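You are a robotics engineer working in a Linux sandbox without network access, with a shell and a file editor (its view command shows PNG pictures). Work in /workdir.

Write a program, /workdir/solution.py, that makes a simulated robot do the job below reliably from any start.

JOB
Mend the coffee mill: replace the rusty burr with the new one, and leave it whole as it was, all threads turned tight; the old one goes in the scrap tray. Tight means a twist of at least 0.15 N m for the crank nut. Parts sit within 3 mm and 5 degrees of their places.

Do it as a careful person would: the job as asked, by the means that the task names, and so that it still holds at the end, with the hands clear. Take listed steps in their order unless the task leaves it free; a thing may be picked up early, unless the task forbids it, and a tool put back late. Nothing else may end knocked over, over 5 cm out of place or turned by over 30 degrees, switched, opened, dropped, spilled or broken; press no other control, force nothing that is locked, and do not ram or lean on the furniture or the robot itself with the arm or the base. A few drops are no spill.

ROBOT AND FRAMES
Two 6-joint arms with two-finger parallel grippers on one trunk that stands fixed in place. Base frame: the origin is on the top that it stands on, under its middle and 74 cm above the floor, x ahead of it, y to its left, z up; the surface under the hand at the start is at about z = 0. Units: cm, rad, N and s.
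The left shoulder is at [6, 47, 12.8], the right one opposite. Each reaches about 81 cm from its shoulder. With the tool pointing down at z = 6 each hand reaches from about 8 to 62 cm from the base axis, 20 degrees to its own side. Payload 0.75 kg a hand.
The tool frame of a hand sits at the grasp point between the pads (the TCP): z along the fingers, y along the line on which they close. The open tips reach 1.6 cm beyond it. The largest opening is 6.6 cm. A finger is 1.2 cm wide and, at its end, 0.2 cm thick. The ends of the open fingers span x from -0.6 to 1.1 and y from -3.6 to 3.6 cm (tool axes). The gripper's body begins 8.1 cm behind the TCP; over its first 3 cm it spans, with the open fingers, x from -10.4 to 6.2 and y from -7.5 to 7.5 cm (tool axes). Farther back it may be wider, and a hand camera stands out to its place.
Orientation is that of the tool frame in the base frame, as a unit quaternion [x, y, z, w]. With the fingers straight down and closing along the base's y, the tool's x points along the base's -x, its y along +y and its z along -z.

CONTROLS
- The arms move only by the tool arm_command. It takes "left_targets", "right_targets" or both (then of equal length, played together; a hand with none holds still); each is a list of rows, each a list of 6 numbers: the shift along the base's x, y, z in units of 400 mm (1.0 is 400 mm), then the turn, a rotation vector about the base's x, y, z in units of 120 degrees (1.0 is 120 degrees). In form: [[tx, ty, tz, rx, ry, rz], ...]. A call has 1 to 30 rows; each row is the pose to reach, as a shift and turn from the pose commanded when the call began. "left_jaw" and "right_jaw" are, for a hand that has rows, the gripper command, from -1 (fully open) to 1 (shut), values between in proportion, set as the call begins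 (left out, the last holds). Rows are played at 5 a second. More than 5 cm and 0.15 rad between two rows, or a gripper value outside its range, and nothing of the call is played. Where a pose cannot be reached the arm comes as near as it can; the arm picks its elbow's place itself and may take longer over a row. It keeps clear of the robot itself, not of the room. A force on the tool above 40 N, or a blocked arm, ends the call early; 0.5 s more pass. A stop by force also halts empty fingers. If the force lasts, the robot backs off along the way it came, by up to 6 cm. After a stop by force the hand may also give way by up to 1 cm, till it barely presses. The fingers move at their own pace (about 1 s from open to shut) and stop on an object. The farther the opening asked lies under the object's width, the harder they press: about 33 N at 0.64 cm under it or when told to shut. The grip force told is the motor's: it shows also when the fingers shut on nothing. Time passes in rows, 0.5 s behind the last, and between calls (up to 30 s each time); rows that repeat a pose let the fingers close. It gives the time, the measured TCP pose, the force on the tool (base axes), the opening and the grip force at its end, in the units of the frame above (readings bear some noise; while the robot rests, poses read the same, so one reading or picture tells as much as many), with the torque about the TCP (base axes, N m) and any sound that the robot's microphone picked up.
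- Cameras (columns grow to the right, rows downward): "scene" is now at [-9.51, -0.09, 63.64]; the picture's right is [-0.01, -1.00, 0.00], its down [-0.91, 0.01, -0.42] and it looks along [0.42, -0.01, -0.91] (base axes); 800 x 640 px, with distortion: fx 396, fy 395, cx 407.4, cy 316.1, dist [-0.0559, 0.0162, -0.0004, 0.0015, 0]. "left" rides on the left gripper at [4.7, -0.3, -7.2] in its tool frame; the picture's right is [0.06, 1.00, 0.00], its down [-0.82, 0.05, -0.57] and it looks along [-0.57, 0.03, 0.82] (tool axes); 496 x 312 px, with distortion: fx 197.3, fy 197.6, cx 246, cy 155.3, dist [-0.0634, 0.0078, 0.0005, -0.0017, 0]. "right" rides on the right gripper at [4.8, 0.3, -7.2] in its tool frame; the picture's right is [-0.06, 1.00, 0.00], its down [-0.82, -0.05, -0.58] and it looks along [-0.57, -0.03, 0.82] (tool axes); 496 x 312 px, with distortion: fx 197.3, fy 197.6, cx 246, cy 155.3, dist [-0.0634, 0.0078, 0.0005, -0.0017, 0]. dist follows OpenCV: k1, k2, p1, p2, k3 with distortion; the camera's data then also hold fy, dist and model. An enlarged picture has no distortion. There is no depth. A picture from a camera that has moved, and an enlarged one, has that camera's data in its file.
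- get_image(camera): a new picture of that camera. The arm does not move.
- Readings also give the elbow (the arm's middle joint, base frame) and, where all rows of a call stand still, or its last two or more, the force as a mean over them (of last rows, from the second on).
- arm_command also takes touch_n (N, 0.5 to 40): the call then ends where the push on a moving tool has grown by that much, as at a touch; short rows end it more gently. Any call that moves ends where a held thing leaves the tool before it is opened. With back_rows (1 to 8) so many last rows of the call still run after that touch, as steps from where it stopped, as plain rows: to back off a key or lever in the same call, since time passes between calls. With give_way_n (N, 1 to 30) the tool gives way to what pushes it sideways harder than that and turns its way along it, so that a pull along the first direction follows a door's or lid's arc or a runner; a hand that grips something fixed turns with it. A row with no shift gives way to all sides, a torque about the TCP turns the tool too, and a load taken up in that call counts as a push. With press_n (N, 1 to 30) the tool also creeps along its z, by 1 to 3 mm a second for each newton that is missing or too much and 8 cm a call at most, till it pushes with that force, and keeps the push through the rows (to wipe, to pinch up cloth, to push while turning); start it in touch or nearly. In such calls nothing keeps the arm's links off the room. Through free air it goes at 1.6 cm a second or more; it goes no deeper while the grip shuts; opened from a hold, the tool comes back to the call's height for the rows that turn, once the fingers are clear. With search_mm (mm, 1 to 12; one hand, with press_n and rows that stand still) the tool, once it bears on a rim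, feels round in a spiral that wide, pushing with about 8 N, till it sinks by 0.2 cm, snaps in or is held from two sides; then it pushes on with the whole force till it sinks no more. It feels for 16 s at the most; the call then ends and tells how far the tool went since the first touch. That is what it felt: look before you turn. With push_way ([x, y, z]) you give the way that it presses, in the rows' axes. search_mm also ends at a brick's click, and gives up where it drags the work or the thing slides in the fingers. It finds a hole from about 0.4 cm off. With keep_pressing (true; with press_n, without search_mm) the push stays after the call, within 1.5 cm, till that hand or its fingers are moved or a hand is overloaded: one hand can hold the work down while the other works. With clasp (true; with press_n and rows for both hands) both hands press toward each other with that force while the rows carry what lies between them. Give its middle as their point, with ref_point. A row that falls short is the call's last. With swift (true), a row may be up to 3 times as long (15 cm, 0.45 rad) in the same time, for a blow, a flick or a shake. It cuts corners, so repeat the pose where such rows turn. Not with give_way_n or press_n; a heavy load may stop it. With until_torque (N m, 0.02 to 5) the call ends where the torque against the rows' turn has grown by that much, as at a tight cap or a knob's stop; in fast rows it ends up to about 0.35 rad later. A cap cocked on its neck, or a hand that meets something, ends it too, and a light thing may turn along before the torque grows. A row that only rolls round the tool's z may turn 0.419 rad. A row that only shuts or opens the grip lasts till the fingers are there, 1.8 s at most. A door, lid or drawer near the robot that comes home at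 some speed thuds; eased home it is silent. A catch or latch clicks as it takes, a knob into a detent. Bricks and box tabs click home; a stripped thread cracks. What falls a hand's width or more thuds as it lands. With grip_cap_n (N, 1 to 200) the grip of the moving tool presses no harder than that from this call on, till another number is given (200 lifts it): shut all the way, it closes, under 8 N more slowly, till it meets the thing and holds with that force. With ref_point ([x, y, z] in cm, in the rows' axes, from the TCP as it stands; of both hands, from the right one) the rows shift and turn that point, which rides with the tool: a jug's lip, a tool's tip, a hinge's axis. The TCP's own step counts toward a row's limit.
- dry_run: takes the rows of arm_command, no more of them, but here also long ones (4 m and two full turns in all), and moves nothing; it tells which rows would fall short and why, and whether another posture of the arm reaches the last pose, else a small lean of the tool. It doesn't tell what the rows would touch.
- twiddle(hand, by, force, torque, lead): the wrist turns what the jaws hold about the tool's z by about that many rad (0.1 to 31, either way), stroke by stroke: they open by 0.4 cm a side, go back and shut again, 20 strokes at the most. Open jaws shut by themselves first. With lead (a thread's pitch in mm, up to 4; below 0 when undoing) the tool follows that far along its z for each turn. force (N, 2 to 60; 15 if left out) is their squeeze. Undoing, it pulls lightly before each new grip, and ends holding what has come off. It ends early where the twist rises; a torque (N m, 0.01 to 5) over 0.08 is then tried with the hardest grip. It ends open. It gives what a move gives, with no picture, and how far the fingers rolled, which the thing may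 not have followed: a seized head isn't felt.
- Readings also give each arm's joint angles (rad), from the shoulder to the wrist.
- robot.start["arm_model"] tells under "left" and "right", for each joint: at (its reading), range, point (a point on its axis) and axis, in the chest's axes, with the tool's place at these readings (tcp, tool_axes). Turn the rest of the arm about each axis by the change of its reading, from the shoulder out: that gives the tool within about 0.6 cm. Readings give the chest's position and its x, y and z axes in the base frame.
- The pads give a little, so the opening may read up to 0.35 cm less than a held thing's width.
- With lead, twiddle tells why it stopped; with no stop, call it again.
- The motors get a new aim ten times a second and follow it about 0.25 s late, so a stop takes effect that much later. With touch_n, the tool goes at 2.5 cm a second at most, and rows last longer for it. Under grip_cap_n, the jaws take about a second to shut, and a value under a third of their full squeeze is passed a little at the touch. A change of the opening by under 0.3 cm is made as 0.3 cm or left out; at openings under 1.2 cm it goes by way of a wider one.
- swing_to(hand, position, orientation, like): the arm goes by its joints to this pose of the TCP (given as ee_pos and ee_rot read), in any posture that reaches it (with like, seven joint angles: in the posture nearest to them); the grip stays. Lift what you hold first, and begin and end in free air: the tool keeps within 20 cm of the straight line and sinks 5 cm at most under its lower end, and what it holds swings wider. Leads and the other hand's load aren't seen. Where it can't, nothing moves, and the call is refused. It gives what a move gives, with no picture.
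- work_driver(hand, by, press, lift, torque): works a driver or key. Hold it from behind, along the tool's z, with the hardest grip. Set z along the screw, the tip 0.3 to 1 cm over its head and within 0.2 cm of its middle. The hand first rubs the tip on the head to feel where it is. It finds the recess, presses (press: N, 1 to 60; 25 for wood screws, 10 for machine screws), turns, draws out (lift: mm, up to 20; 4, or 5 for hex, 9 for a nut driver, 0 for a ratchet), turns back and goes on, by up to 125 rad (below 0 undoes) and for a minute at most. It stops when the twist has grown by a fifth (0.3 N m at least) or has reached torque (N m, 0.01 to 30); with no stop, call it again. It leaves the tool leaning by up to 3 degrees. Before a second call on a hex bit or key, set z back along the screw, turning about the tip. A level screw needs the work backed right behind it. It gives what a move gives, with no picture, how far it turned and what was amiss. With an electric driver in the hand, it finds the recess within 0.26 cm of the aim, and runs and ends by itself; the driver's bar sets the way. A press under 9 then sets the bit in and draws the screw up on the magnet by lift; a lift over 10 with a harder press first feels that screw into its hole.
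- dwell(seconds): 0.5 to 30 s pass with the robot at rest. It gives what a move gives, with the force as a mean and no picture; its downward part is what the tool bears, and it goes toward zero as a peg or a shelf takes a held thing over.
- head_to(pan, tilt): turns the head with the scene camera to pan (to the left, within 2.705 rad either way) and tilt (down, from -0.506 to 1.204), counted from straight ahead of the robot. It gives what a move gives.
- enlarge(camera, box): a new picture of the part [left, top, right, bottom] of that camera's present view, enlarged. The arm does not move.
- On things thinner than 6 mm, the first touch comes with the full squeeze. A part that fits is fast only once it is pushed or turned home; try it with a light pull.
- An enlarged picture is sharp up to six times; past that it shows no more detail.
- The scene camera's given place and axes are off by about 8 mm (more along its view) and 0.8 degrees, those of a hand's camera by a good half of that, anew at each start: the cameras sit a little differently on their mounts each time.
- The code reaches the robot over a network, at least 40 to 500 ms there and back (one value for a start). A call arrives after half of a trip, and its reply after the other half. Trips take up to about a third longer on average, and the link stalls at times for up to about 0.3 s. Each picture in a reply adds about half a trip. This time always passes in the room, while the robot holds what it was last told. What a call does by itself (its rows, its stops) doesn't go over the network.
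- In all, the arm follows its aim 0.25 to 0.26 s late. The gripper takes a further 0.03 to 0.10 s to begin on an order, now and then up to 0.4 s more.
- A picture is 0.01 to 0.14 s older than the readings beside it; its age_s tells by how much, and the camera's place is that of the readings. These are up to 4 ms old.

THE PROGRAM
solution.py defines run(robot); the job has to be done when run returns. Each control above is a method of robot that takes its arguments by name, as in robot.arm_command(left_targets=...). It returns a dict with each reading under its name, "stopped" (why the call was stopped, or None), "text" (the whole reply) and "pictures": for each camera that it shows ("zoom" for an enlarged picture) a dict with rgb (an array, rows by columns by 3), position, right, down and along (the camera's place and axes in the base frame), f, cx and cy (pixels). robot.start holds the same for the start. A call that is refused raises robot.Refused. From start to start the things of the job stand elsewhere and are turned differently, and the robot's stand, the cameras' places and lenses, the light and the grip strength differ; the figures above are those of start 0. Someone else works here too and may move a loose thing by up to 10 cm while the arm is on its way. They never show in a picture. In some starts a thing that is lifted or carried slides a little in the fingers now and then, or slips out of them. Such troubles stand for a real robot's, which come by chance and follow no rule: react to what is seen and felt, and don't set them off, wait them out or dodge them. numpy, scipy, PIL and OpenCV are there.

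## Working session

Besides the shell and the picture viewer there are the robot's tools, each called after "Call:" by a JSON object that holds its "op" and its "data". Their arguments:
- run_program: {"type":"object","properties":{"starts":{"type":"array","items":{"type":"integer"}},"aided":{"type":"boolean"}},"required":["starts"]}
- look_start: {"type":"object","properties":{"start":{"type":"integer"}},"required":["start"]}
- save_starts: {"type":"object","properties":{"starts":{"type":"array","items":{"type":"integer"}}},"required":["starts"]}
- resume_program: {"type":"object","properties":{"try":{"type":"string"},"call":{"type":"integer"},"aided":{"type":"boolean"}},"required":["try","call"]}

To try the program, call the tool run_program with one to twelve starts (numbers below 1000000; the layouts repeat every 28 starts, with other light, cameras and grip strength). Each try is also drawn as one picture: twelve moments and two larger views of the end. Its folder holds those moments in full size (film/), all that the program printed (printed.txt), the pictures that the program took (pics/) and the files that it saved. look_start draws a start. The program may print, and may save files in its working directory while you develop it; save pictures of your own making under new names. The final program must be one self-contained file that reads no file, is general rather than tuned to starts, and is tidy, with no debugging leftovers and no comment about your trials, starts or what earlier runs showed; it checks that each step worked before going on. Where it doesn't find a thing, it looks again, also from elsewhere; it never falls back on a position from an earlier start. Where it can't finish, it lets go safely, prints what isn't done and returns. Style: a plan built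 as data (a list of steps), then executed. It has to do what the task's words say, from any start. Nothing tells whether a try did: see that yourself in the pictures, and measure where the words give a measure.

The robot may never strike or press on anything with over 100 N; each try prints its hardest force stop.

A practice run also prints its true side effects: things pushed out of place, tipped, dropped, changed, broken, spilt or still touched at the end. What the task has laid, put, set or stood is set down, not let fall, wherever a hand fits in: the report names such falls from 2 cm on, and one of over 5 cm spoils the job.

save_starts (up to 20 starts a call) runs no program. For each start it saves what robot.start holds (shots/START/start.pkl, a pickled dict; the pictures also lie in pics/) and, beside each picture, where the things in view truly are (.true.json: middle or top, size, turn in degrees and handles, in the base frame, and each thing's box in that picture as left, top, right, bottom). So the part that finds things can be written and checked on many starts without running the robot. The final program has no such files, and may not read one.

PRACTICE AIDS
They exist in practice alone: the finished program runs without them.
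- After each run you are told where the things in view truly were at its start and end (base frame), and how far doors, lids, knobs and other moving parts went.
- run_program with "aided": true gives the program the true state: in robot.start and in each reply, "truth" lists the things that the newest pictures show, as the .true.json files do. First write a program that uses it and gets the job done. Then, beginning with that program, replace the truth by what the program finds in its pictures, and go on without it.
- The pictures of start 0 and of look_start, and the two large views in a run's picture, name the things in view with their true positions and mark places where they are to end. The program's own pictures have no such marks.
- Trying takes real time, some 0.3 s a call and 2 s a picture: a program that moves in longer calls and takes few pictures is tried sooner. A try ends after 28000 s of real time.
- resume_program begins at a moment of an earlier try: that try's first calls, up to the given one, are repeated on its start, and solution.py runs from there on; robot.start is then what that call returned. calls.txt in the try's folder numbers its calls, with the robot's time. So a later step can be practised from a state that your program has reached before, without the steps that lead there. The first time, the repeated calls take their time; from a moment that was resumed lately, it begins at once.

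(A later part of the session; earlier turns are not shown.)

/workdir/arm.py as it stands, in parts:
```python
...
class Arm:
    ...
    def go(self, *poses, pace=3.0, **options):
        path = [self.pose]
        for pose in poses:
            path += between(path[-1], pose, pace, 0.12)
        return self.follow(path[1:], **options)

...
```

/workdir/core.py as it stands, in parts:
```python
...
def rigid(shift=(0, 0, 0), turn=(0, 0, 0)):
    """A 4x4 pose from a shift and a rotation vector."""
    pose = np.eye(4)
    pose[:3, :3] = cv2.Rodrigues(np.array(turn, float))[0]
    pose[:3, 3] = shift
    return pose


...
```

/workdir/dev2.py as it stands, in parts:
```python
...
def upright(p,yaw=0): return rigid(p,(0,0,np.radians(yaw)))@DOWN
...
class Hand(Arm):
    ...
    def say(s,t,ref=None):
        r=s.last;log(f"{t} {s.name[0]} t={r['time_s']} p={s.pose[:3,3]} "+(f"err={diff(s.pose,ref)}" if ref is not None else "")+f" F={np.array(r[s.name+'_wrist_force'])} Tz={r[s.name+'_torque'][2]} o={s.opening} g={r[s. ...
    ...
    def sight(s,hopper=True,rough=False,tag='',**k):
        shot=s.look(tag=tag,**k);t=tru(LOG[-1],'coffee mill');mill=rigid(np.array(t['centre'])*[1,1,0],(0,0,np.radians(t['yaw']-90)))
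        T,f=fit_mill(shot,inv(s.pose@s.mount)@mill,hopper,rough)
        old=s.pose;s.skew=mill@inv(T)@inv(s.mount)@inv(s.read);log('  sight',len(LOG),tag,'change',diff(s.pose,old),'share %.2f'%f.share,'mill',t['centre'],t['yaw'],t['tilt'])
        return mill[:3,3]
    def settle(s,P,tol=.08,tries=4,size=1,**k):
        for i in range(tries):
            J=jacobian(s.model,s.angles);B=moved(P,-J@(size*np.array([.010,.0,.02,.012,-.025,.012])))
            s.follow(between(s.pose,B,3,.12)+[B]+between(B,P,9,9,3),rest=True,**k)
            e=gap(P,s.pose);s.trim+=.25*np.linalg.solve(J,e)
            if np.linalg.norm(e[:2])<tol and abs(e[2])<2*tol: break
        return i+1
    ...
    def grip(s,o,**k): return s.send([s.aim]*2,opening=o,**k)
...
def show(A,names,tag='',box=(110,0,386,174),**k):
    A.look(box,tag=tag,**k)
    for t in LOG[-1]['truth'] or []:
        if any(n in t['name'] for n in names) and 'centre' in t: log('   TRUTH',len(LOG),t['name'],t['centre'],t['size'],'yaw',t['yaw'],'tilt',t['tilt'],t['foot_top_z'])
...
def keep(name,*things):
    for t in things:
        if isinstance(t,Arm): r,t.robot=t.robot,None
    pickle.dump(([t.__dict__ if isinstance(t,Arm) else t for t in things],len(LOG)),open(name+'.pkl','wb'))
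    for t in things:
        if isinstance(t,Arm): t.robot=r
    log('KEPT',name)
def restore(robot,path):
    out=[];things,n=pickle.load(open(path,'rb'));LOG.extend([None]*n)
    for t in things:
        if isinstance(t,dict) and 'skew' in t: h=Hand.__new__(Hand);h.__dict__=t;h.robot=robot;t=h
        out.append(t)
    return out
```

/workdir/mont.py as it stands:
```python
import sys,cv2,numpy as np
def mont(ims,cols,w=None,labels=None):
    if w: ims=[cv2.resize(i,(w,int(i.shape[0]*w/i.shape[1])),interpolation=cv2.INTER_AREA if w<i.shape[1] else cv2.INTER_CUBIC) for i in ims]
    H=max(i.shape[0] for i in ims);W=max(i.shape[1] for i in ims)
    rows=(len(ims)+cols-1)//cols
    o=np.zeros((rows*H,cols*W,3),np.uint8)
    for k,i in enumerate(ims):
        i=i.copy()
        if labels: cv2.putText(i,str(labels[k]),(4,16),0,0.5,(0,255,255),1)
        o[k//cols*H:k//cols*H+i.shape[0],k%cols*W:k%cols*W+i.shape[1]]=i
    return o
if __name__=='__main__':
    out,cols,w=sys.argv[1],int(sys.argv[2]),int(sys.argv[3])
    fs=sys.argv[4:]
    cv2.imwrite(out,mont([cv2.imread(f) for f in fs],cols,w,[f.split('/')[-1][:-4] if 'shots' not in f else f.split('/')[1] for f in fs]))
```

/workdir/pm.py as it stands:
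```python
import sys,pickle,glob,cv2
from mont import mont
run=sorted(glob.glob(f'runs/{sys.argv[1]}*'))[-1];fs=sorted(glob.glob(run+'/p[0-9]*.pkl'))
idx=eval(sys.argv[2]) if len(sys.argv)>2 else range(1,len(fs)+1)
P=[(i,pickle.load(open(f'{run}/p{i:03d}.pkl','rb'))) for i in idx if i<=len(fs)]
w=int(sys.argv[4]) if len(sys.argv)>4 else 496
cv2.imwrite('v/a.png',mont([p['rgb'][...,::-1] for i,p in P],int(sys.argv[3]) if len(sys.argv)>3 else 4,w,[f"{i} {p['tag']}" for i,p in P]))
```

```bash
cd /workdir && grep -v -E "^(grip|back)" runs/016_start0/log.txt | cut -c1-150;  grep -E "nut \[" runs/016_start5/log.txt | cut -c1-150
```

```text
  sight 1  change [ 0.06  0.35 -0.23  0.56 -2.13  2.78] share 0.78 mill [14.5, -5.0, 8.6] 90.0 0
  sight 2  change [-0.05  0.03 -0.03  0.04  0.06  0.08] share 0.76 mill [14.5, -5.0, 8.6] 90.0 0
  sight 3  change [ 0.08 -0.21 -0.11  0.   -0.01  0.01] share 0.78 mill [14.5, -5.0, 8.6] 90.0 0
at4 r t=20.2 p=[14.5  -5.   18.24] err=[-0.   -0.    0.29  0.55  0.07  0.12] F=[1.2 6.7 3.1] Tz=0.01 o=4.0 g=0.1 
turn r t=25.5 p=[14.77 -5.03 18.3 ] err=[   0.27   -0.03    0.35    0.78    0.3  -120.57] F=[3.1 2.8 2.9] Tz=-0.03 o=2.33 g=19.7 
   TRUTH 4 crank nut [14.5, -5.0, 16.8] [2.6, 2.6, 1.7] yaw -33.0 tilt 0 [16.0, 17.7]
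  sight 5  change [-0.12  0.    0.01  0.01  0.    0.05] share 0.68 mill [14.5, -5.0, 8.6] 90.0 0
   nut [14.5, -5.0, 16.8] -33.0 0 crank 90.0
at4 r t=38.8 p=[14.59 -4.95 17.85] err=[ 0.09  0.05 -0.15 -0.17  0.01 -0.1 ] F=[1.  6.  1.2] Tz=-0.06 o=4.03 g=0.1 
turn r t=44.1 p=[14.85 -5.   17.89] err=[   0.35   -0.     -0.11    0.21   -0.3  -120.76] F=[3.2 6.4 1.4] Tz=-0.08 o=2.33 g=19.1 
   TRUTH 6 crank nut [14.5, -5.0, 16.9] [2.6, 2.6, 1.7] yaw -168.0 tilt 0 [16.0, 17.8]
  sight 7  change [-0.01 -0.03 -0.02  0.01  0.01  0.04] share 0.66 mill [14.5, -5.0, 8.6] 90.0 0
   nut [14.5, -5.0, 16.9] -168.0 0 crank 90.0
at3 r t=55.2 p=[14.54 -5.06 18.15] err=[ 0.04 -0.06  0.05 -0.16  0.02 -0.06] F=[1.9 4.6 1.9] Tz=0.05 o=4.05 g=0.0 
turn r t=60.7 p=[14.86 -5.07 18.21] err=[   0.36   -0.07    0.11    0.59   -0.21 -120.83] F=[4.6 7.  5. ] Tz=0.0 o=2.33 g=17.7 
   TRUTH 8 crank nut [14.5, -5.0, 17.0] [2.6, 2.6, 1.7] yaw 57.0 tilt 0 [16.1, 17.8]
  sight 9  change [ 0.01  0.01  0.01 -0.   -0.    0.02] share 0.69 mill [14.5, -5.0, 8.6] 90.0 0
   nut [14.5, -5.0, 17.0] 57.0 0 crank 90.0
at4 r t=73.8 p=[14.53 -5.04 18.25] err=[ 0.03 -0.04  0.05  0.1  -0.01 -0.1 ] F=[2.1 2.3 1.1] Tz=0.02 o=4.05 g=0.1 
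turn r t=79.1 p=[14.79 -5.04 18.29] err=[   0.29   -0.04    0.09    0.32    0.13 -120.69] F=[ 0.4 -6.3 -3.3] Tz=-0.08 o=2.33 g=18.3 
   TRUTH 10 crank nut [14.5, -5.0, 17.1] [2.6, 2.6, 1.7] yaw -77.0 tilt 0 [16.2, 17.9]
  sight 11  change [-0.02 -0.02  0.    0.   -0.01  0.02] share 0.68 mill [14.5, -5.0, 8.6] 90.0 0
   nut [14.5, -5.0, 17.1] -77.0 0 crank 90.0
at2 r t=88.0 p=[14.48 -5.   18.32] err=[-0.02 -0.    0.02  0.25  0.02  0.08] F=[1.4 8.4 4.5] Tz=-0.02 o=4.05 g=0.0 
turn r t=93.5 p=[14.83 -5.07 18.4 ] err=[   0.33   -0.07    0.1     0.75    0.01 -120.56] F=[4.6 9.6 4.2] Tz=-0.06 o=2.33 g=18.9 
   TRUTH 12 crank nut [14.5, -5.0, 17.1] [2.6, 2.6, 1.7] yaw 148.0 tilt 0 [16.3, 18.0]
  sight 13  change [ 0.04  0.03  0.02 -0.   -0.01  0.01] share 0.69 mill [14.5, -5.0, 8.6] 90.0 0
   nut [14.5, -5.0, 17.1] 148.0 0 crank 90.0
at1 r t=100.5 p=[14.46 -5.01 18.15] err=[-0.04 -0.01 -0.15 -0.32 -0.03  0.08] F=[0.9 7.9 3.1] Tz=-0.04 o=4.05 g=0.0 
turn r t=105.8 p=[14.72 -5.03 18.22] err=[   0.22   -0.03   -0.08    0.29   -0.19 -120.33] F=[1.9 8.8 1.8] Tz=-0.03 o=2.33 g=18.3 
   TRUTH 14 crank nut [14.5, -5.0, 17.2] [2.6, 2.6, 1.7] yaw 12.0 tilt 0 [16.4, 18.1]
  sight 15  change [-0.02  0.   -0.01 -0.01  0.01  0.01] share 0.70 mill [14.5, -5.0, 8.6] 90.0 0
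   nut [14.5, -5.0, 17.2] 12.0 0 crank 90.0
at1 r t=112.8 p=[14.44 -4.98 18.43] err=[-0.06  0.02  0.03 -0.07 -0.05 -0.16] F=[-0.1 -2.2 -2.9] Tz=0.01 o=4.05 g=0.1 
turn r t=118.3 p=[14.75 -5.03 18.47] err=[   0.25   -0.03    0.07    0.24    0.   -120.43] F=[ 2.9  6.1 -0.3] Tz=-0.06 o=2.33 g=18.1 
   TRUTH 16 crank nut [14.5, -5.0, 17.3] [2.6, 2.6, 1.7] yaw -122.0 tilt 0 [16.4, 18.1]
  sight 17  change [ 0.01 -0.03 -0.01 -0.   -0.   -0.  ] share 0.70 mill [14.5, -5.0, 8.6] 90.0 0
   nut [14.5, -5.0, 17.3] -122.0 0 crank 90.0
at2 r t=127.4 p=[14.52 -5.03 18.57] err=[ 0.02 -0.03  0.07  0.02 -0.11  0.1 ] F=[-0.1  0.3 -1.2] Tz=0.02 o=4.05 g=0.1 
turn r t=132.7 p=[14.68 -5.05 18.65] err=[   0.18   -0.05    0.15    0.32    0.11 -120.43] F=[ 0.6 -0.1  0.4] Tz=-0.07 o=2.33 g=19.3 
   TRUTH 18 crank nut [14.5, -5.0, 17.4] [2.6, 2.6, 1.7] yaw 103.0 tilt 0 [16.5, 18.2]
  sight 19  change [ 0.01  0.02  0.02 -0.01  0.   -0.  ] share 0.69 mill [14.5, -5.0, 8.6] 90.0 0
   nut [14.5, -5.0, 17.4] 103.0 0 crank 90.0
at2 r t=141.7 p=[14.52 -5.03 18.59] err=[ 0.02 -0.03 -0.01 -0.17  0.01 -0.16] F=[0.4 3.9 0. ] Tz=-0.01 o=4.05 g=0.0 
turn r t=147.0 p=[14.78 -5.04 18.65] err=[   0.28   -0.04    0.05    0.28   -0.21 -120.43] F=[ 2.6  2.8 -0.4] Tz=-0.06 o=2.33 g=17.0 
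   TRUTH 20 crank nut [14.5, -5.0, 17.4] [2.6, 2.6, 1.7] yaw -33.0 tilt 0 [16.6, 18.3]
  sight 21  change [ 0.    0.   -0.01 -0.01 -0.01  0.  ] share 0.69 mill [14.5, -5.0, 8.6] 90.0 0
   nut [14.5, -5.0, 17.4] -33.0 0 crank 90.0
at1 r t=153.9 p=[14.53 -5.05 18.52] err=[ 0.03 -0.05 -0.08 -0.18  0.01 -0.16] F=[-1.4 -2.7 -3.6] Tz=0.0 o=4.05 g=0.1 
turn r t=159.4 p=[14.61 -5.01 18.6 ] err=[   0.11   -0.01    0.      0.13    0.05 -120.31] F=[1.6 3.2 0. ] Tz=-0.04 o=2.33 g=17.5 
   TRUTH 22 crank nut [14.5, -5.0, 17.5] [2.6, 2.6, 1.7] yaw -168.0 tilt 1 [16.6, 18.4]
  sight 23  change [-0.    0.02  0.02 -0.01  0.   -0.  ] share 0.70 mill [14.5, -5.0, 8.6] 90.0 0
   nut [14.5, -5.0, 17.5] -168.0 0 crank 90.0
at1 r t=166.3 p=[14.48 -5.02 18.67] err=[-0.02 -0.02 -0.03 -0.03  0.04 -0.06] F=[1.1 3.4 0.5] Tz=-0.01 o=4.05 g=0.1 
turn r t=172.1 p=[14.72 -5.03 18.7 ] err=[   0.22   -0.03   -0.      0.23   -0.03 -120.2 ] F=[ 0.6 -2.7 -5.7] Tz=-0.02 o=2.51 g=18.3 
   TRUTH 24 crank nut [14.5, -5.0, 17.5] [2.6, 2.6, 1.7] yaw 74.0 tilt 1 [16.6, 18.4]
  sight 25  change [ 0.01 -0.02 -0.   -0.    0.    0.  ] share 0.69 mill [14.5, -5.0, 8.6] 90.0 0
   nut [14.5, -5.0, 17.5] 74.0 0 crank 90.0
at1 r t=179.2 p=[14.53 -4.95 18.67] err=[ 0.03  0.05 -0.03  0.06 -0.02  0.1 ] F=[ 0.1 -1.  -2.2] Tz=-0.03 o=4.0 g=0.1 
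turn r t=184.7 p=[14.71 -5.04 18.74] err=[   0.21   -0.04    0.04    0.04   -0.07 -120.42] F=[2.3 3.5 1.2] Tz=-0.01 o=2.51 g=18.4 
   TRUTH 26 crank nut [14.5, -5.0, 17.5] [2.6, 2.6, 1.7] yaw -50.0 tilt 1 [16.6, 18.4]
  sight 27  change [-0.01  0.02 -0.   -0.01 -0.   -0.  ] share 0.69 mill [14.5, -5.0, 8.6] 90.0 0
   nut [14.5, -5.0, 17.5] -50.0 0 crank 90.0
at1 r t=191.6 p=[14.5  -5.03 18.58] err=[-0.   -0.03 -0.12 -0.1  -0.06  0.1 ] F=[ 1.6 -0.4 -1.2] Tz=0.01 o=4.0 g=0.1 
turn r t=197.2 p=[14.61 -5.04 18.66] err=[   0.11   -0.04   -0.04    0.11    0.03 -119.97] F=[-0.4 -4.1 -5. ] Tz=-0.05 o=2.33 g=18.3 
   TRUTH 28 crank nut [14.5, -5.0, 17.6] [2.6, 2.6, 1.7] yaw -169.0 tilt 1 [16.7, 18.5]
  sight 29  change [ 0.01 -0.    0.01 -0.01  0.01  0.  ] share 0.70 mill [14.5, -5.0, 8.6] 90.0 0
   nut [14.5, -5.0, 17.5] -169.0 0 crank 90.0
KEPT s1
   TRUTH 4 crank nut [19.5, 0.0, 16.8] [2.6, 2.6, 1.7] yaw -33.0 tilt 0 [16.0, 17.7]
   nut [19.5, 0.0, 16.8] -33.0 0 crank 90.0
   TRUTH 6 crank nut [19.5, 0.0, 16.9] [2.6, 2.6, 1.7] yaw -168.0 tilt 0 [16.0, 17.8]
   nut [19.5, 0.0, 16.9] -168.0 0 crank 90.0
   TRUTH 8 crank nut [19.5, 0.0, 17.0] [2.6, 2.6, 1.7] yaw 57.0 tilt 0 [16.1, 17.8]
   nut [19.5, 0.0, 17.0] 57.0 0 crank 90.0
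   TRUTH 10 crank nut [19.5, 0.0, 17.1] [2.6, 2.6, 1.7] yaw -77.0 tilt 0 [16.2, 17.9]
   nut [19.5, 0.0, 17.1] -77.0 0 crank 90.0
   TRUTH 12 crank nut [19.5, 0.0, 17.1] [2.6, 2.6, 1.7] yaw 146.0 tilt 0 [16.3, 18.0]
   nut [19.5, 0.0, 17.1] 146.0 0 crank 90.0
   TRUTH 14 crank nut [19.5, 0.0, 17.2] [2.6, 2.6, 1.7] yaw 12.0 tilt 0 [16.4, 18.1]
   nut [19.5, 0.0, 17.2] 12.0 0 crank 90.0
   TRUTH 16 crank nut [19.5, 0.0, 17.3] [2.6, 2.6, 1.7] yaw -124.0 tilt 0 [16.4, 18.2]
   nut [19.5, 0.0, 17.3] -124.0 0 crank 90.0
   TRUTH 18 crank nut [19.5, 0.0, 17.4] [2.6, 2.6, 1.7] yaw 102.0 tilt 0 [16.5, 18.2]
   nut [19.5, 0.0, 17.4] 102.0 0 crank 90.0
   TRUTH 20 crank nut [19.5, 0.0, 17.4] [2.6, 2.6, 1.7] yaw -33.0 tilt 0 [16.6, 18.3]
   nut [19.5, 0.0, 17.4] -33.0 0 crank 90.0
   TRUTH 22 crank nut [19.5, -0.1, 17.5] [2.6, 2.6, 1.7] yaw -166.0 tilt 1 [16.6, 18.4]
   nut [19.5, -0.1, 17.5] -166.0 0 crank 90.0
   TRUTH 24 crank nut [19.5, -0.1, 17.6] [2.6, 2.6, 1.7] yaw 56.0 tilt 1 [16.7, 18.5]
   nut [19.5, -0.1, 17.5] 56.0 0 crank 90.0
   TRUTH 26 crank nut [19.5, -0.1, 17.5] [2.6, 2.6, 1.7] yaw -4.0 tilt 0 [16.6, 18.3]
   nut [19.5, -1.8, 18.0] 4.0 6 crank 91.0
   TRUTH 28 crank nut [19.6, -0.2, 17.5] [2.6, 2.6, 1.7] yaw -51.0 tilt 0 [16.6, 18.3]
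   nut [19.6, -0.2, 17.4] -103.0 0 crank 88.0
```

```bash
cd /workdir && tail -24 runs/016_start5/log.txt | cut -c1-170; tail -22 runs/016_start5/calls.txt | cut -c1-150; ls -la --time-style=full-iso runs/016_start*/log.txt runs/016_start*/p001.pkl runs/016_start*/film.png; python pm.py 016_start5 'range(22,30)' 4 400
```

```text
  sight 23  change [-0.01 -0.01  0.02  0.01  0.01 -0.03] share 0.59 mill [19.5, 0.0, 8.6] 90.0 0
   nut [19.5, -0.1, 17.5] -166.0 0 crank 90.0
at3 r t=190.8 p=[19.52 -0.04 18.65] err=[ 0.02 -0.04 -0.05 -0.25 -0.04  0.18] F=[ 2.9 14.1  4.5] Tz=-0.03 o=4.03 g=0.0 
grip r t=192.7 p=[19.74 -0.1  18.62] err=[ 0.24 -0.1  -0.08 -0.17 -0.11 -0.08] F=[ 3.9 11.4  2.9] Tz=0.04 o=2.46 g=18.5 
turn r t=196.3 p=[19.68  0.02 18.72] err=[   0.18    0.02    0.02    0.1     0.22 -120.46] F=[1.7 5.8 0.6] Tz=0.01 o=2.35 g=19.3 
   TRUTH 24 crank nut [19.5, -0.1, 17.6] [2.6, 2.6, 1.7] yaw 56.0 tilt 1 [16.7, 18.5]
back r t=200.8 p=[19.6  -0.07 18.77] err=[ 0.1  -0.07  0.07 -0.09 -0.02  0.18] F=[-1.5 -8.3 -5.3] Tz=0.05 o=4.03 g=0.1 
  sight 25  change [ 0.    0.02 -0.01  0.    0.01 -0.03] share 0.58 mill [19.5, 0.0, 8.6] 90.0 0
   nut [19.5, -0.1, 17.5] 56.0 0 crank 90.0
at4 r t=209.4 p=[19.58  0.02 18.9 ] err=[0.08 0.02 0.2  0.05 0.17 0.14] F=[ 3.1 12.3  4.5] Tz=-0.04 o=4.03 g=0.1 
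grip r t=211.2 p=[19.78 -0.01 18.87] err=[ 0.28 -0.01  0.17  0.33 -0.19 -0.29] F=[ 4.5 11.7  4.9] Tz=-0.05 o=2.35 g=19.9 
turn r t=214.0 p=[18.16 -0.12 19.4 ] err=[ -1.34  -0.12   0.7    1.27   0.74 113.88] F=[-1.2  5.7  5. ] Tz=-0.04 o=0.0 g=26.2 stopped in row 7 (right hand): the held thin
   TRUTH 26 crank nut [19.5, -0.1, 17.5] [2.6, 2.6, 1.7] yaw -4.0 tilt 0 [16.6, 18.3]
back r t=217.9 p=[18.56  0.02 20.11] err=[ -0.94   0.02   1.41  -1.8    0.68 -30.93] F=[ -1.7 -10.   -6.3] Tz=0.18 o=4.0 g=0.5 
  sight 27  change [-0.11  0.23 -0.62 -0.    0.01  0.01] share 0.28 mill [19.5, -1.0, 9.1] 91.0 6
   nut [19.5, -1.8, 18.0] 4.0 6 crank 91.0
at4 r t=238.7 p=[19.72 -1.26 20.74] err=[ 0.22 -0.26  1.54 -1.21  1.27 39.48] F=[0.  3.4 5.4] Tz=-0.04 o=4.0 g=0.1 
grip r t=241.3 p=[19.81 -1.29 20.54] err=[ 0.31 -0.29  1.34 -1.47  1.31 39.49] F=[-0.9 -4.1 -0.9] Tz=-0.02 o=0.0 g=10.2 
turn r t=245.0 p=[19.81 -1.22 20.32] err=[  0.31  -0.22   1.12  -4.67   1.03 -80.89] F=[ -5.6 -17.2  -7.3] Tz=0.01 o=0.0 g=10.3 
   TRUTH 28 crank nut [19.6, -0.2, 17.5] [2.6, 2.6, 1.7] yaw -51.0 tilt 0 [16.6, 18.3]
back r t=249.9 p=[19.5  -0.93 19.43] err=[ 0.    0.07  0.23 -2.16  2.11 40.22] F=[-2.1 -6.  -5.2] Tz=0.06 o=4.0 g=0.0 
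  sight 29  change [ 0.06 -0.23  0.57 -0.04 -0.    0.  ] share 0.61 mill [19.6, -0.2, 8.6] 90.0 0
   nut [19.6, -0.2, 17.4] -103.0 0 crank 88.0
KEPT s1
110 200.8 s arm_command
111 201.0 s enlarge
112 203.2 s arm_command
113 205.2 s arm_command
114 207.3 s arm_command
115 209.4 s arm_command
116 211.2 s arm_command
117 214.0 s arm_command
118 214.1 s enlarge
119 215.9 s arm_command
120 217.9 s arm_command
121 218.1 s enlarge
122 223.5 s arm_command
123 229.6 s arm_command
124 234.6 s arm_command
125 238.7 s arm_command
126 241.3 s arm_command
127 245.0 s arm_command
128 245.1 s enlarge
129 246.9 s arm_command
130 249.9 s arm_command
131 250.1 s enlarge
-rw-r--r-- 1 agent agent 1031549 1970-01-01 00:00:00.000000000 +0000 runs/016_start0/film.png
-rw-r--r-- 1 agent agent    9598 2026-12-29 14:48:17.710862329 +0000 runs/016_start0/log.txt
-rw-r--r-- 1 agent agent  466734 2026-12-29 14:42:15.538090973 +0000 runs/016_start0/p001.pkl
-rw-r--r-- 1 agent agent 1101832 1970-01-01 00:00:00.000000000 +0000 runs/016_start5/film.png
-rw-r--r-- 1 agent agent    9677 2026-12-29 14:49:10.899886043 +0000 runs/016_start5/log.txt
-rw-r--r-- 1 agent agent  466601 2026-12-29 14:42:17.721234315 +0000 runs/016_start5/p001.pkl
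```

View /workdir/v/a.png

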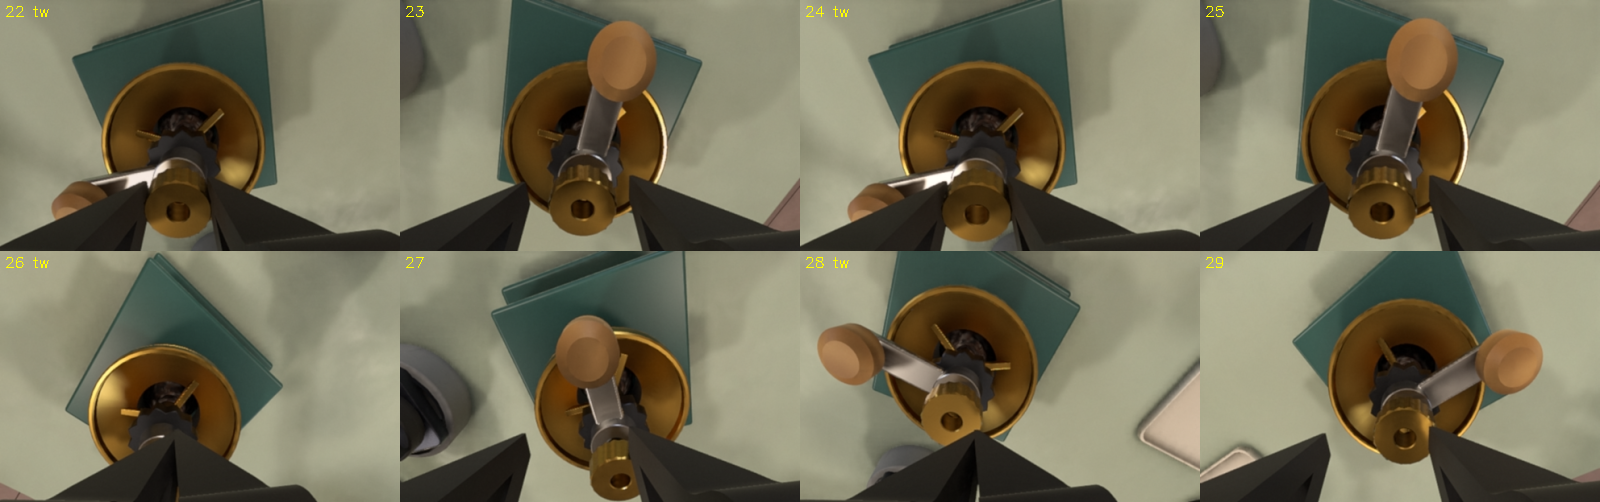

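```bash
cd /workdir && cat >> dev2.py <<'EOF'
def at(p,yaw,dx=.3):
    return upright(p,yaw)@rigid([-dx,0,0])
def up(P,h): return rigid([0,0,h])@P
def take(A,name,P,opening,lift,force=15):
    A.go(up(P,4),opening=opening,rest=True);show(A,[name],'over '+name)
    A.settle(up(P,2.5),.06);A.go(P,pace=.6,rest=True);A.say('at',P);show(A,[name],'at '+name)
    A.grip(0,grip_cap_n=force);A.say('grip',P)
    A.go(up(P,lift),pace=.8,rest=True);A.say('lifted',up(P,lift));show(A,[name],'held '+name)
def put(A,name,P,opening,high):
    Q=A.pose;Q[2,3]=high;H=P.copy();H[2,3]=high
    A.go(Q,H,up(P,3),rest=True);show(A,[name],'carried '+name)
    A.go(up(P,-.5),pace=.4,rest=True);A.say('down',P);show(A,[name],'down '+name)
    A.grip(opening);A.go(up(P,4),pace=1,rest=True);show(A,[name],'left '+name)
    A.go(up(P,10),rest=True);show(A,[name],'above '+name);A.go(H)
EOF
cat core.py models.py arm.py dev2.py - > solution.py <<'EOF'
def run(robot):
    m,A,B=restore(robot,'/workdir/runs/016_start0/s1.pkl')
    A.go(up(A.pose,3));A.go(upright(m+[-3.5,0,23]),rest=True);A.sight(True,True)
    take(A,'nut',at(m+[0,0,18.4],0),4.2,4);put(A,'nut',at([31,-17,1.85],0),4.2,23)
    A.go(upright(m+[-3.5,0,23]),rest=True);A.sight(True,True)
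    A.go(upright(m+[0,-2,22],90),rest=True);A.sight(True,True)
    take(A,'crank',at(m+[0,0,16.3],90),4.2,5.5);put(A,'crank',at([24,-23,1.8],90),4.2,23)
    A.go(at([21,-21,12],0),rest=True);show(A,['crank'],'side crank')
    A.go(at([21,-21,23],0),upright(m+[-3.5,0,22]),rest=True);A.sight(True,True)
    take(A,'ring',at(m+[0,0,15.0],0),5.6,6.5);put(A,'ring',at([16,-23,1.6],0),5.6,23)
    A.go(upright(m+[-3.5,0,22]),rest=True);A.sight(True,True)
    A.go(upright(m+[-6,0,20]),rest=True);show(A,['sleeve','hopper'],'sleeve')
    A.go(upright(m+[-2,0,20]),rest=True);show(A,['sleeve','hopper'],'sleeve',(170,30,326,128))
    keep('s2',m,A,B)
EOF
```

```text
(no output)
```

Call:
{"op": "resume_program", "data": {"try": "016_start0", "call": 114, "aided": true}}

```text
start 0: the program ran to its end; ended at 322 s after 79 calls; force stops 0; side effects: none; picture: runs/017_start0/film.png
truly, at the start (base frame, cm): coffee mill middle [14.5, -5.0, 8.6], turned 90.0 degrees; new burr middle [22.8, -38.3, 1.9], turned 80.0 degrees; bean hopper middle [14.5, -5.0, 10.1], turned 90.0 degrees; setting ring middle [14.5, -5.0, 14.0], turned 90.0 degrees; mill crank middle [14.5, -2.8, 16.0], turned 90.0 degrees; crank nut middle [14.5, -5.0, 16.7], turned 90.0 degrees; rusty burr middle [14.5, -5.0, 8.8], turned 90.0 degrees; scrap tray top [25.3, 27.7, 0.4], turned 75.0 degrees; scrap tray middle [25.3, 27.7, 1.3], turned 75.0 degrees; spares tray middle [25.5, -38.5, 0.8], turned 99.0 degrees
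truly, at the end (base frame, cm): coffee mill middle [14.5, -5.0, 8.6], turned 90.0 degrees; new burr middle [22.8, -38.3, 1.9], turned 80.0 degrees; bean hopper middle [14.5, -5.0, 10.1], turned 90.0 degrees; spacer sleeve middle [14.5, -5.0, 12.6], turned 90.0 degrees; setting ring middle [14.8, -23.4, 0.5], turned 92.0 degrees; mill crank middle [22.6, -21.1, 1.5], turned 90.0 degrees; crank nut middle [30.2, -18.2, 0.9], turned -156.0 degrees; rusty burr middle [14.5, -5.0, 8.8], turned 90.0 degrees; scrap tray top [25.3, 27.7, 0.4], turned 75.0 degrees; scrap tray middle [25.3, 27.7, 1.3], turned 75.0 degrees; coffee mill leaflet middle [-24.7, -13.0, 13.3], turned 88.0 degrees; spares tray middle [25.5, -38.5, 0.8], turned 99.0 degrees
```

```bash
cd /workdir && cat runs/017*/log.txt | cut -c1-150; cat > pm.py <<'EOF'
import sys,pickle,glob,cv2
from mont import mont
run=sorted(glob.glob(f'runs/{sys.argv[1]}*'))[-1];fs={int(f[-7:-4]):f for f in sorted(glob.glob(run+'/p[0-9]*.pkl'))}
idx=eval(sys.argv[2]) if len(sys.argv)>2 and sys.argv[2]!='all' else list(fs)
P=[(i,pickle.load(open(fs[i],'rb'))) for i in idx if i in fs]
w=int(sys.argv[4]) if len(sys.argv)>4 else 496
cv2.imwrite('v/a.png',mont([p['rgb'][...,::-1] for i,p in P],int(sys.argv[3]) if len(sys.argv)>3 else 4,w,[f"{i} {p['tag']}" for i,p in P]))
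EOF
python pm.py 017 all 5 400
```

```text
  sight 30  change [ 0.17  0.22  0.11  0.01  0.37 -0.15] share 0.65 mill [14.5, -5.0, 8.6] 90.0 0
   TRUTH 31 crank nut [14.5, -5.0, 17.5] [2.6, 2.6, 1.7] yaw -169.0 tilt 0 [16.6, 18.3]
at r t=216.8 p=[14.84 -5.01 18.39] err=[ 0.04 -0.01 -0.01  0.13 -0.09  0.01] F=[ 0.8  1.9 -0.4] Tz=-0.01 o=4.05 g=0.0 
   TRUTH 32 crank nut [14.5, -5.0, 17.5] [2.6, 2.6, 1.7] yaw -169.0 tilt 0 [16.6, 18.3]
grip r t=219.1 p=[14.6  -4.87 18.4 ] err=[-0.2   0.13  0.    0.47  0.14  0.13] F=[-0.7  5.  -1.1] Tz=0.02 o=2.35 g=12.3 
lifted r t=221.4 p=[14.67 -5.11 22.3 ] err=[-0.13 -0.11 -0.1  -0.1   0.13 -0.11] F=[-0.4  1.9 -0.3] Tz=0.0 o=2.35 g=13.1 
   TRUTH 33 crank nut [14.7, -5.3, 21.4] [2.6, 2.6, 1.7] yaw -158.0 tilt 0 [20.6, 22.3]
   TRUTH 34 crank nut [30.5, -18.2, 3.7] [2.6, 2.6, 1.7] yaw -157.0 tilt 1 [2.8, 4.6]
down r t=228.9 p=[ 31.39 -16.83   1.92] err=[ 0.09  0.17  0.07  0.6  -0.42  0.01] F=[-1.3 -1.9 10.5] Tz=0.08 o=2.35 g=12.2 
   TRUTH 35 crank nut [30.2, -18.2, 0.9] [2.6, 2.6, 1.7] yaw -156.0 tilt 0 [0.0, 1.7]
   TRUTH 36 crank nut [30.2, -18.2, 0.9] [2.6, 2.6, 1.7] yaw -156.0 tilt 0 [0.0, 1.7]
   TRUTH 37 crank nut [30.2, -18.2, 0.9] [2.6, 2.6, 1.7] yaw -156.0 tilt 0 [0.0, 1.7]
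  sight 38  change [-0.2  -0.02 -0.02 -0.03 -0.36 -0.01] share 0.78 mill [14.5, -5.0, 8.6] 90.0 0
  sight 39  change [-0.11 -0.35 -0.05 -0.29 -0.15  0.11] share 0.75 mill [14.5, -5.0, 8.6] 90.0 0
   TRUTH 40 mill crank [14.5, -2.7, 15.9] [6.9, 2.4, 3.1] yaw 90.0 tilt 5 [14.1, 17.8]
   TRUTH 40 crank nut [30.2, -18.2, 0.9] [2.6, 2.6, 1.7] yaw -156.0 tilt 0 [0.0, 1.7]
at r t=255.5 p=[14.53 -4.7  16.31] err=[0.03 0.   0.01 0.09 0.07 0.06] F=[-0.1 -1.6 -1.3] Tz=-0.01 o=4.16 g=0.1 
   TRUTH 41 mill crank [14.5, -2.7, 15.9] [6.9, 2.4, 3.1] yaw 90.0 tilt 5 [14.1, 17.8]
   TRUTH 41 crank nut [30.2, -18.2, 0.9] [2.6, 2.6, 1.7] yaw -156.0 tilt 0 [0.0, 1.7]
grip r t=257.9 p=[14.6  -4.75 16.34] err=[ 0.1  -0.05  0.04 -0.07 -0.09 -0.02] F=[1.3 4.5 0.8] Tz=0.05 o=2.35 g=12.2 
lifted r t=260.4 p=[14.44 -4.78 21.8 ] err=[-0.06 -0.08 -0.   -0.08  0.07  0.3 ] F=[0.9 6.4 2.6] Tz=-0.02 o=2.35 g=12.2 
   TRUTH 42 mill crank [14.5, -2.7, 21.4] [6.9, 2.4, 3.1] yaw 89.0 tilt 2 [19.7, 23.1]
   TRUTH 42 crank nut [30.2, -18.2, 0.9] [2.6, 2.6, 1.7] yaw -156.0 tilt 0 [0.0, 1.7]
   TRUTH 43 mill crank [22.6, -21.2, 4.3] [6.9, 2.4, 3.1] yaw 90.0 tilt 3 [2.6, 6.0]
   TRUTH 43 crank nut [30.2, -18.2, 0.9] [2.6, 2.6, 1.7] yaw -156.0 tilt 0 [0.0, 1.7]
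down r t=267.8 p=[ 24.1  -22.52   1.78] err=[ 0.1   0.18 -0.02  0.34 -0.16  0.15] F=[ 1.2  2.  11.8] Tz=-0.02 o=2.35 g=13.4 
   TRUTH 44 mill crank [22.6, -21.2, 1.6] [6.9, 2.4, 3.1] yaw 90.0 tilt 0 [0.0, 3.1]
   TRUTH 44 crank nut [30.2, -18.2, 0.9] [2.6, 2.6, 1.7] yaw -156.0 tilt 0 [0.0, 1.7]
   TRUTH 45 mill crank [22.6, -21.1, 1.5] [6.9, 2.4, 3.1] yaw 90.0 tilt 3 [-0.2, 3.2]
   TRUTH 45 crank nut [30.2, -18.2, 0.9] [2.6, 2.6, 1.7] yaw -156.0 tilt 0 [0.0, 1.7]
   TRUTH 46 mill crank [22.6, -21.1, 1.5] [6.9, 2.4, 3.1] yaw 90.0 tilt 3 [-0.2, 3.2]
   TRUTH 46 crank nut [30.2, -18.2, 0.9] [2.6, 2.6, 1.7] yaw -156.0 tilt 0 [0.0, 1.7]
   TRUTH 47 mill crank [22.6, -21.1, 1.5] [6.9, 2.4, 3.1] yaw 90.0 tilt 3 [-0.2, 3.2]
   TRUTH 47 crank nut [30.2, -18.2, 0.9] [2.6, 2.6, 1.7] yaw -156.0 tilt 0 [0.0, 1.7]
  sight 48  change [ 0.11  0.4   0.05  0.11  0.16 -0.05] share 0.75 mill [14.5, -5.0, 8.6] 90.0 0
   TRUTH 49 setting ring [14.5, -5.0, 14.0] [3.8, 3.8, 1.0] yaw 90.0 tilt 0 [13.5, 14.5]
at r t=295.4 p=[14.78 -5.06 14.96] err=[-0.02 -0.06 -0.04 -0.09  0.01  0.17] F=[ 1.  -1.3 -0.4] Tz=0.0 o=5.57 g=0.0 
   TRUTH 50 setting ring [14.5, -5.0, 14.0] [3.8, 3.8, 1.0] yaw 90.0 tilt 0 [13.5, 14.5]
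grip r t=297.7 p=[14.7  -4.89 15.01] err=[-0.1   0.11  0.01  0.47  0.14  0.18] F=[-0.2  4.7 -0.3] Tz=-0.02 o=3.74 g=12.4 
lifted r t=300.5 p=[14.83 -5.15 21.42] err=[ 0.03 -0.15 -0.08 -0.09 -0.1   0.06] F=[-2.3 -8.3 -5.8] Tz=-0.01 o=3.74 g=12.9 
   TRUTH 51 setting ring [14.8, -5.4, 20.5] [3.8, 3.8, 1.0] yaw 90.0 tilt 0 [19.9, 21.0]
   TRUTH 52 setting ring [15.0, -23.4, 3.9] [3.8, 3.8, 1.0] yaw 92.0 tilt 1 [3.4, 4.5]
down r t=308.5 p=[ 16.32 -22.91   1.46] err=[ 0.02  0.09 -0.14  0.37 -0.09  0.07] F=[-1.7 -3.1 11.4] Tz=0.04 o=3.72 g=16.2 
   TRUTH 53 setting ring [14.8, -23.4, 0.7] [3.8, 3.8, 1.0] yaw 92.0 tilt 0 [0.2, 1.2]
   TRUTH 54 setting ring [14.8, -23.4, 0.5] [3.8, 3.8, 1.0] yaw 92.0 tilt 0 [0.0, 1.0]
   TRUTH 55 setting ring [14.8, -23.4, 0.5] [3.8, 3.8, 1.0] yaw 92.0 tilt 0 [0.0, 1.0]
  sight 56  change [-0.03 -0.01  0.04  0.07 -0.05  0.02] share 0.85 mill [14.5, -5.0, 8.6] 90.0 0
   TRUTH 57 bean hopper [14.5, -5.0, 10.1] [8.8, 8.8, 5.6] yaw 90.0 tilt 0 [7.3, 12.9]
   TRUTH 57 spacer sleeve [14.5, -5.0, 12.6] [1.8, 1.8, 1.8] yaw 90.0 tilt 0 [11.7, 13.5]
   TRUTH 58 bean hopper [14.5, -5.0, 10.1] [8.8, 8.8, 5.6] yaw 90.0 tilt 0 [7.3, 12.9]
   TRUTH 58 spacer sleeve [14.5, -5.0, 12.6] [1.8, 1.8, 1.8] yaw 90.0 tilt 0 [11.7, 13.5]
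KEPT s2
```

View /workdir/v/a.png

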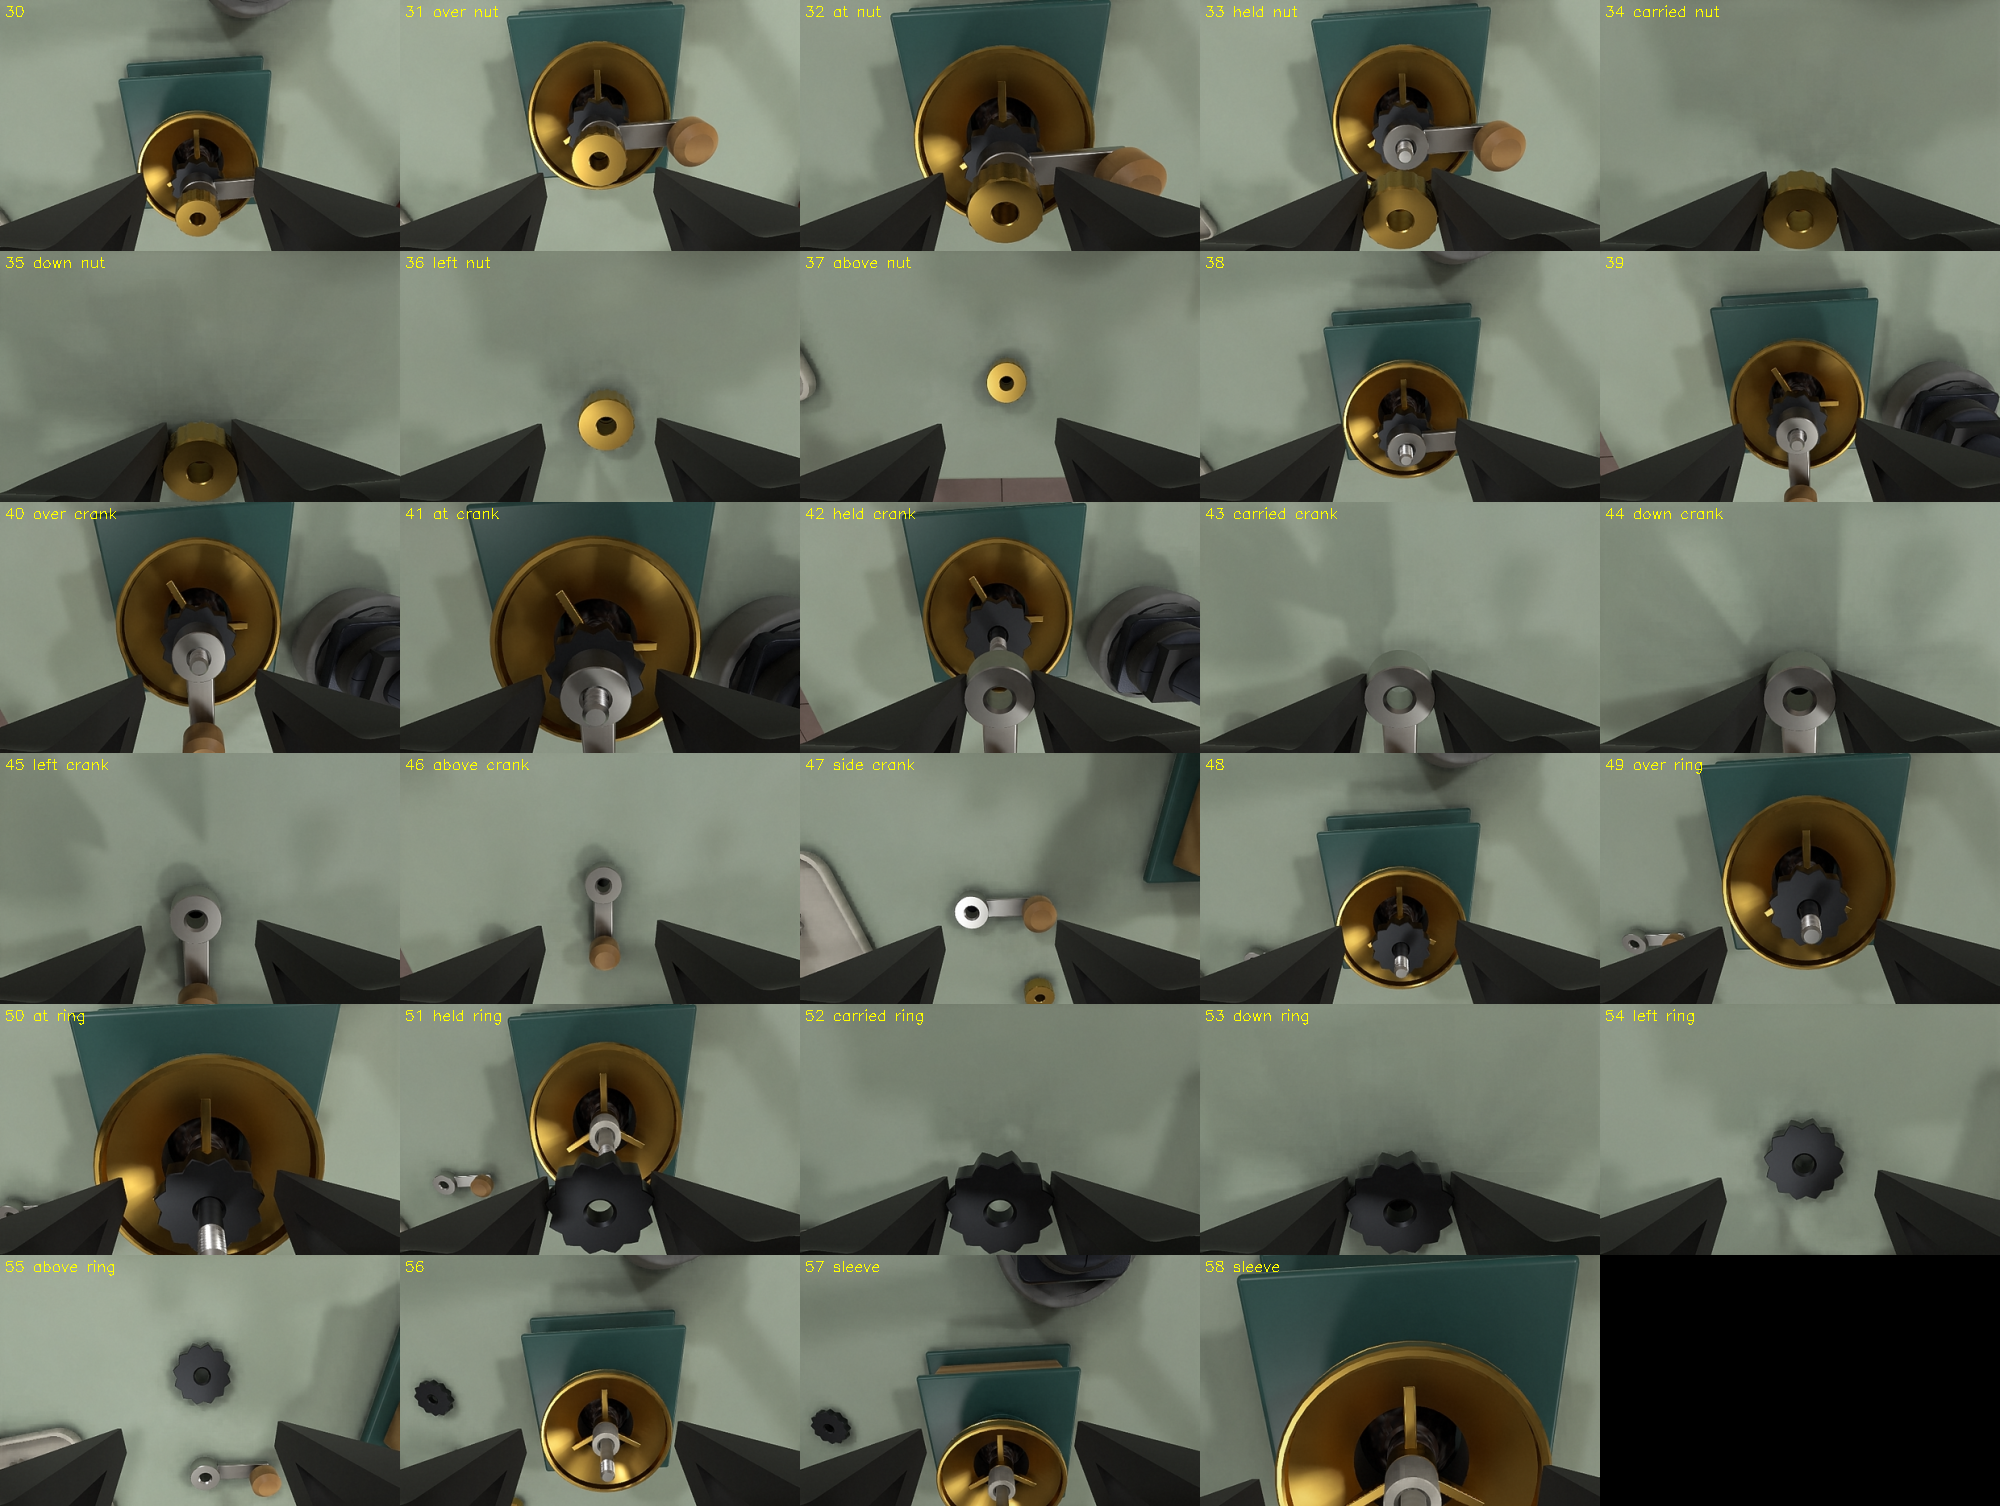

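```bash
cd /workdir && python pm.py 017 '[51,56,57,58]' 2 992
```

```text
(no output)
```

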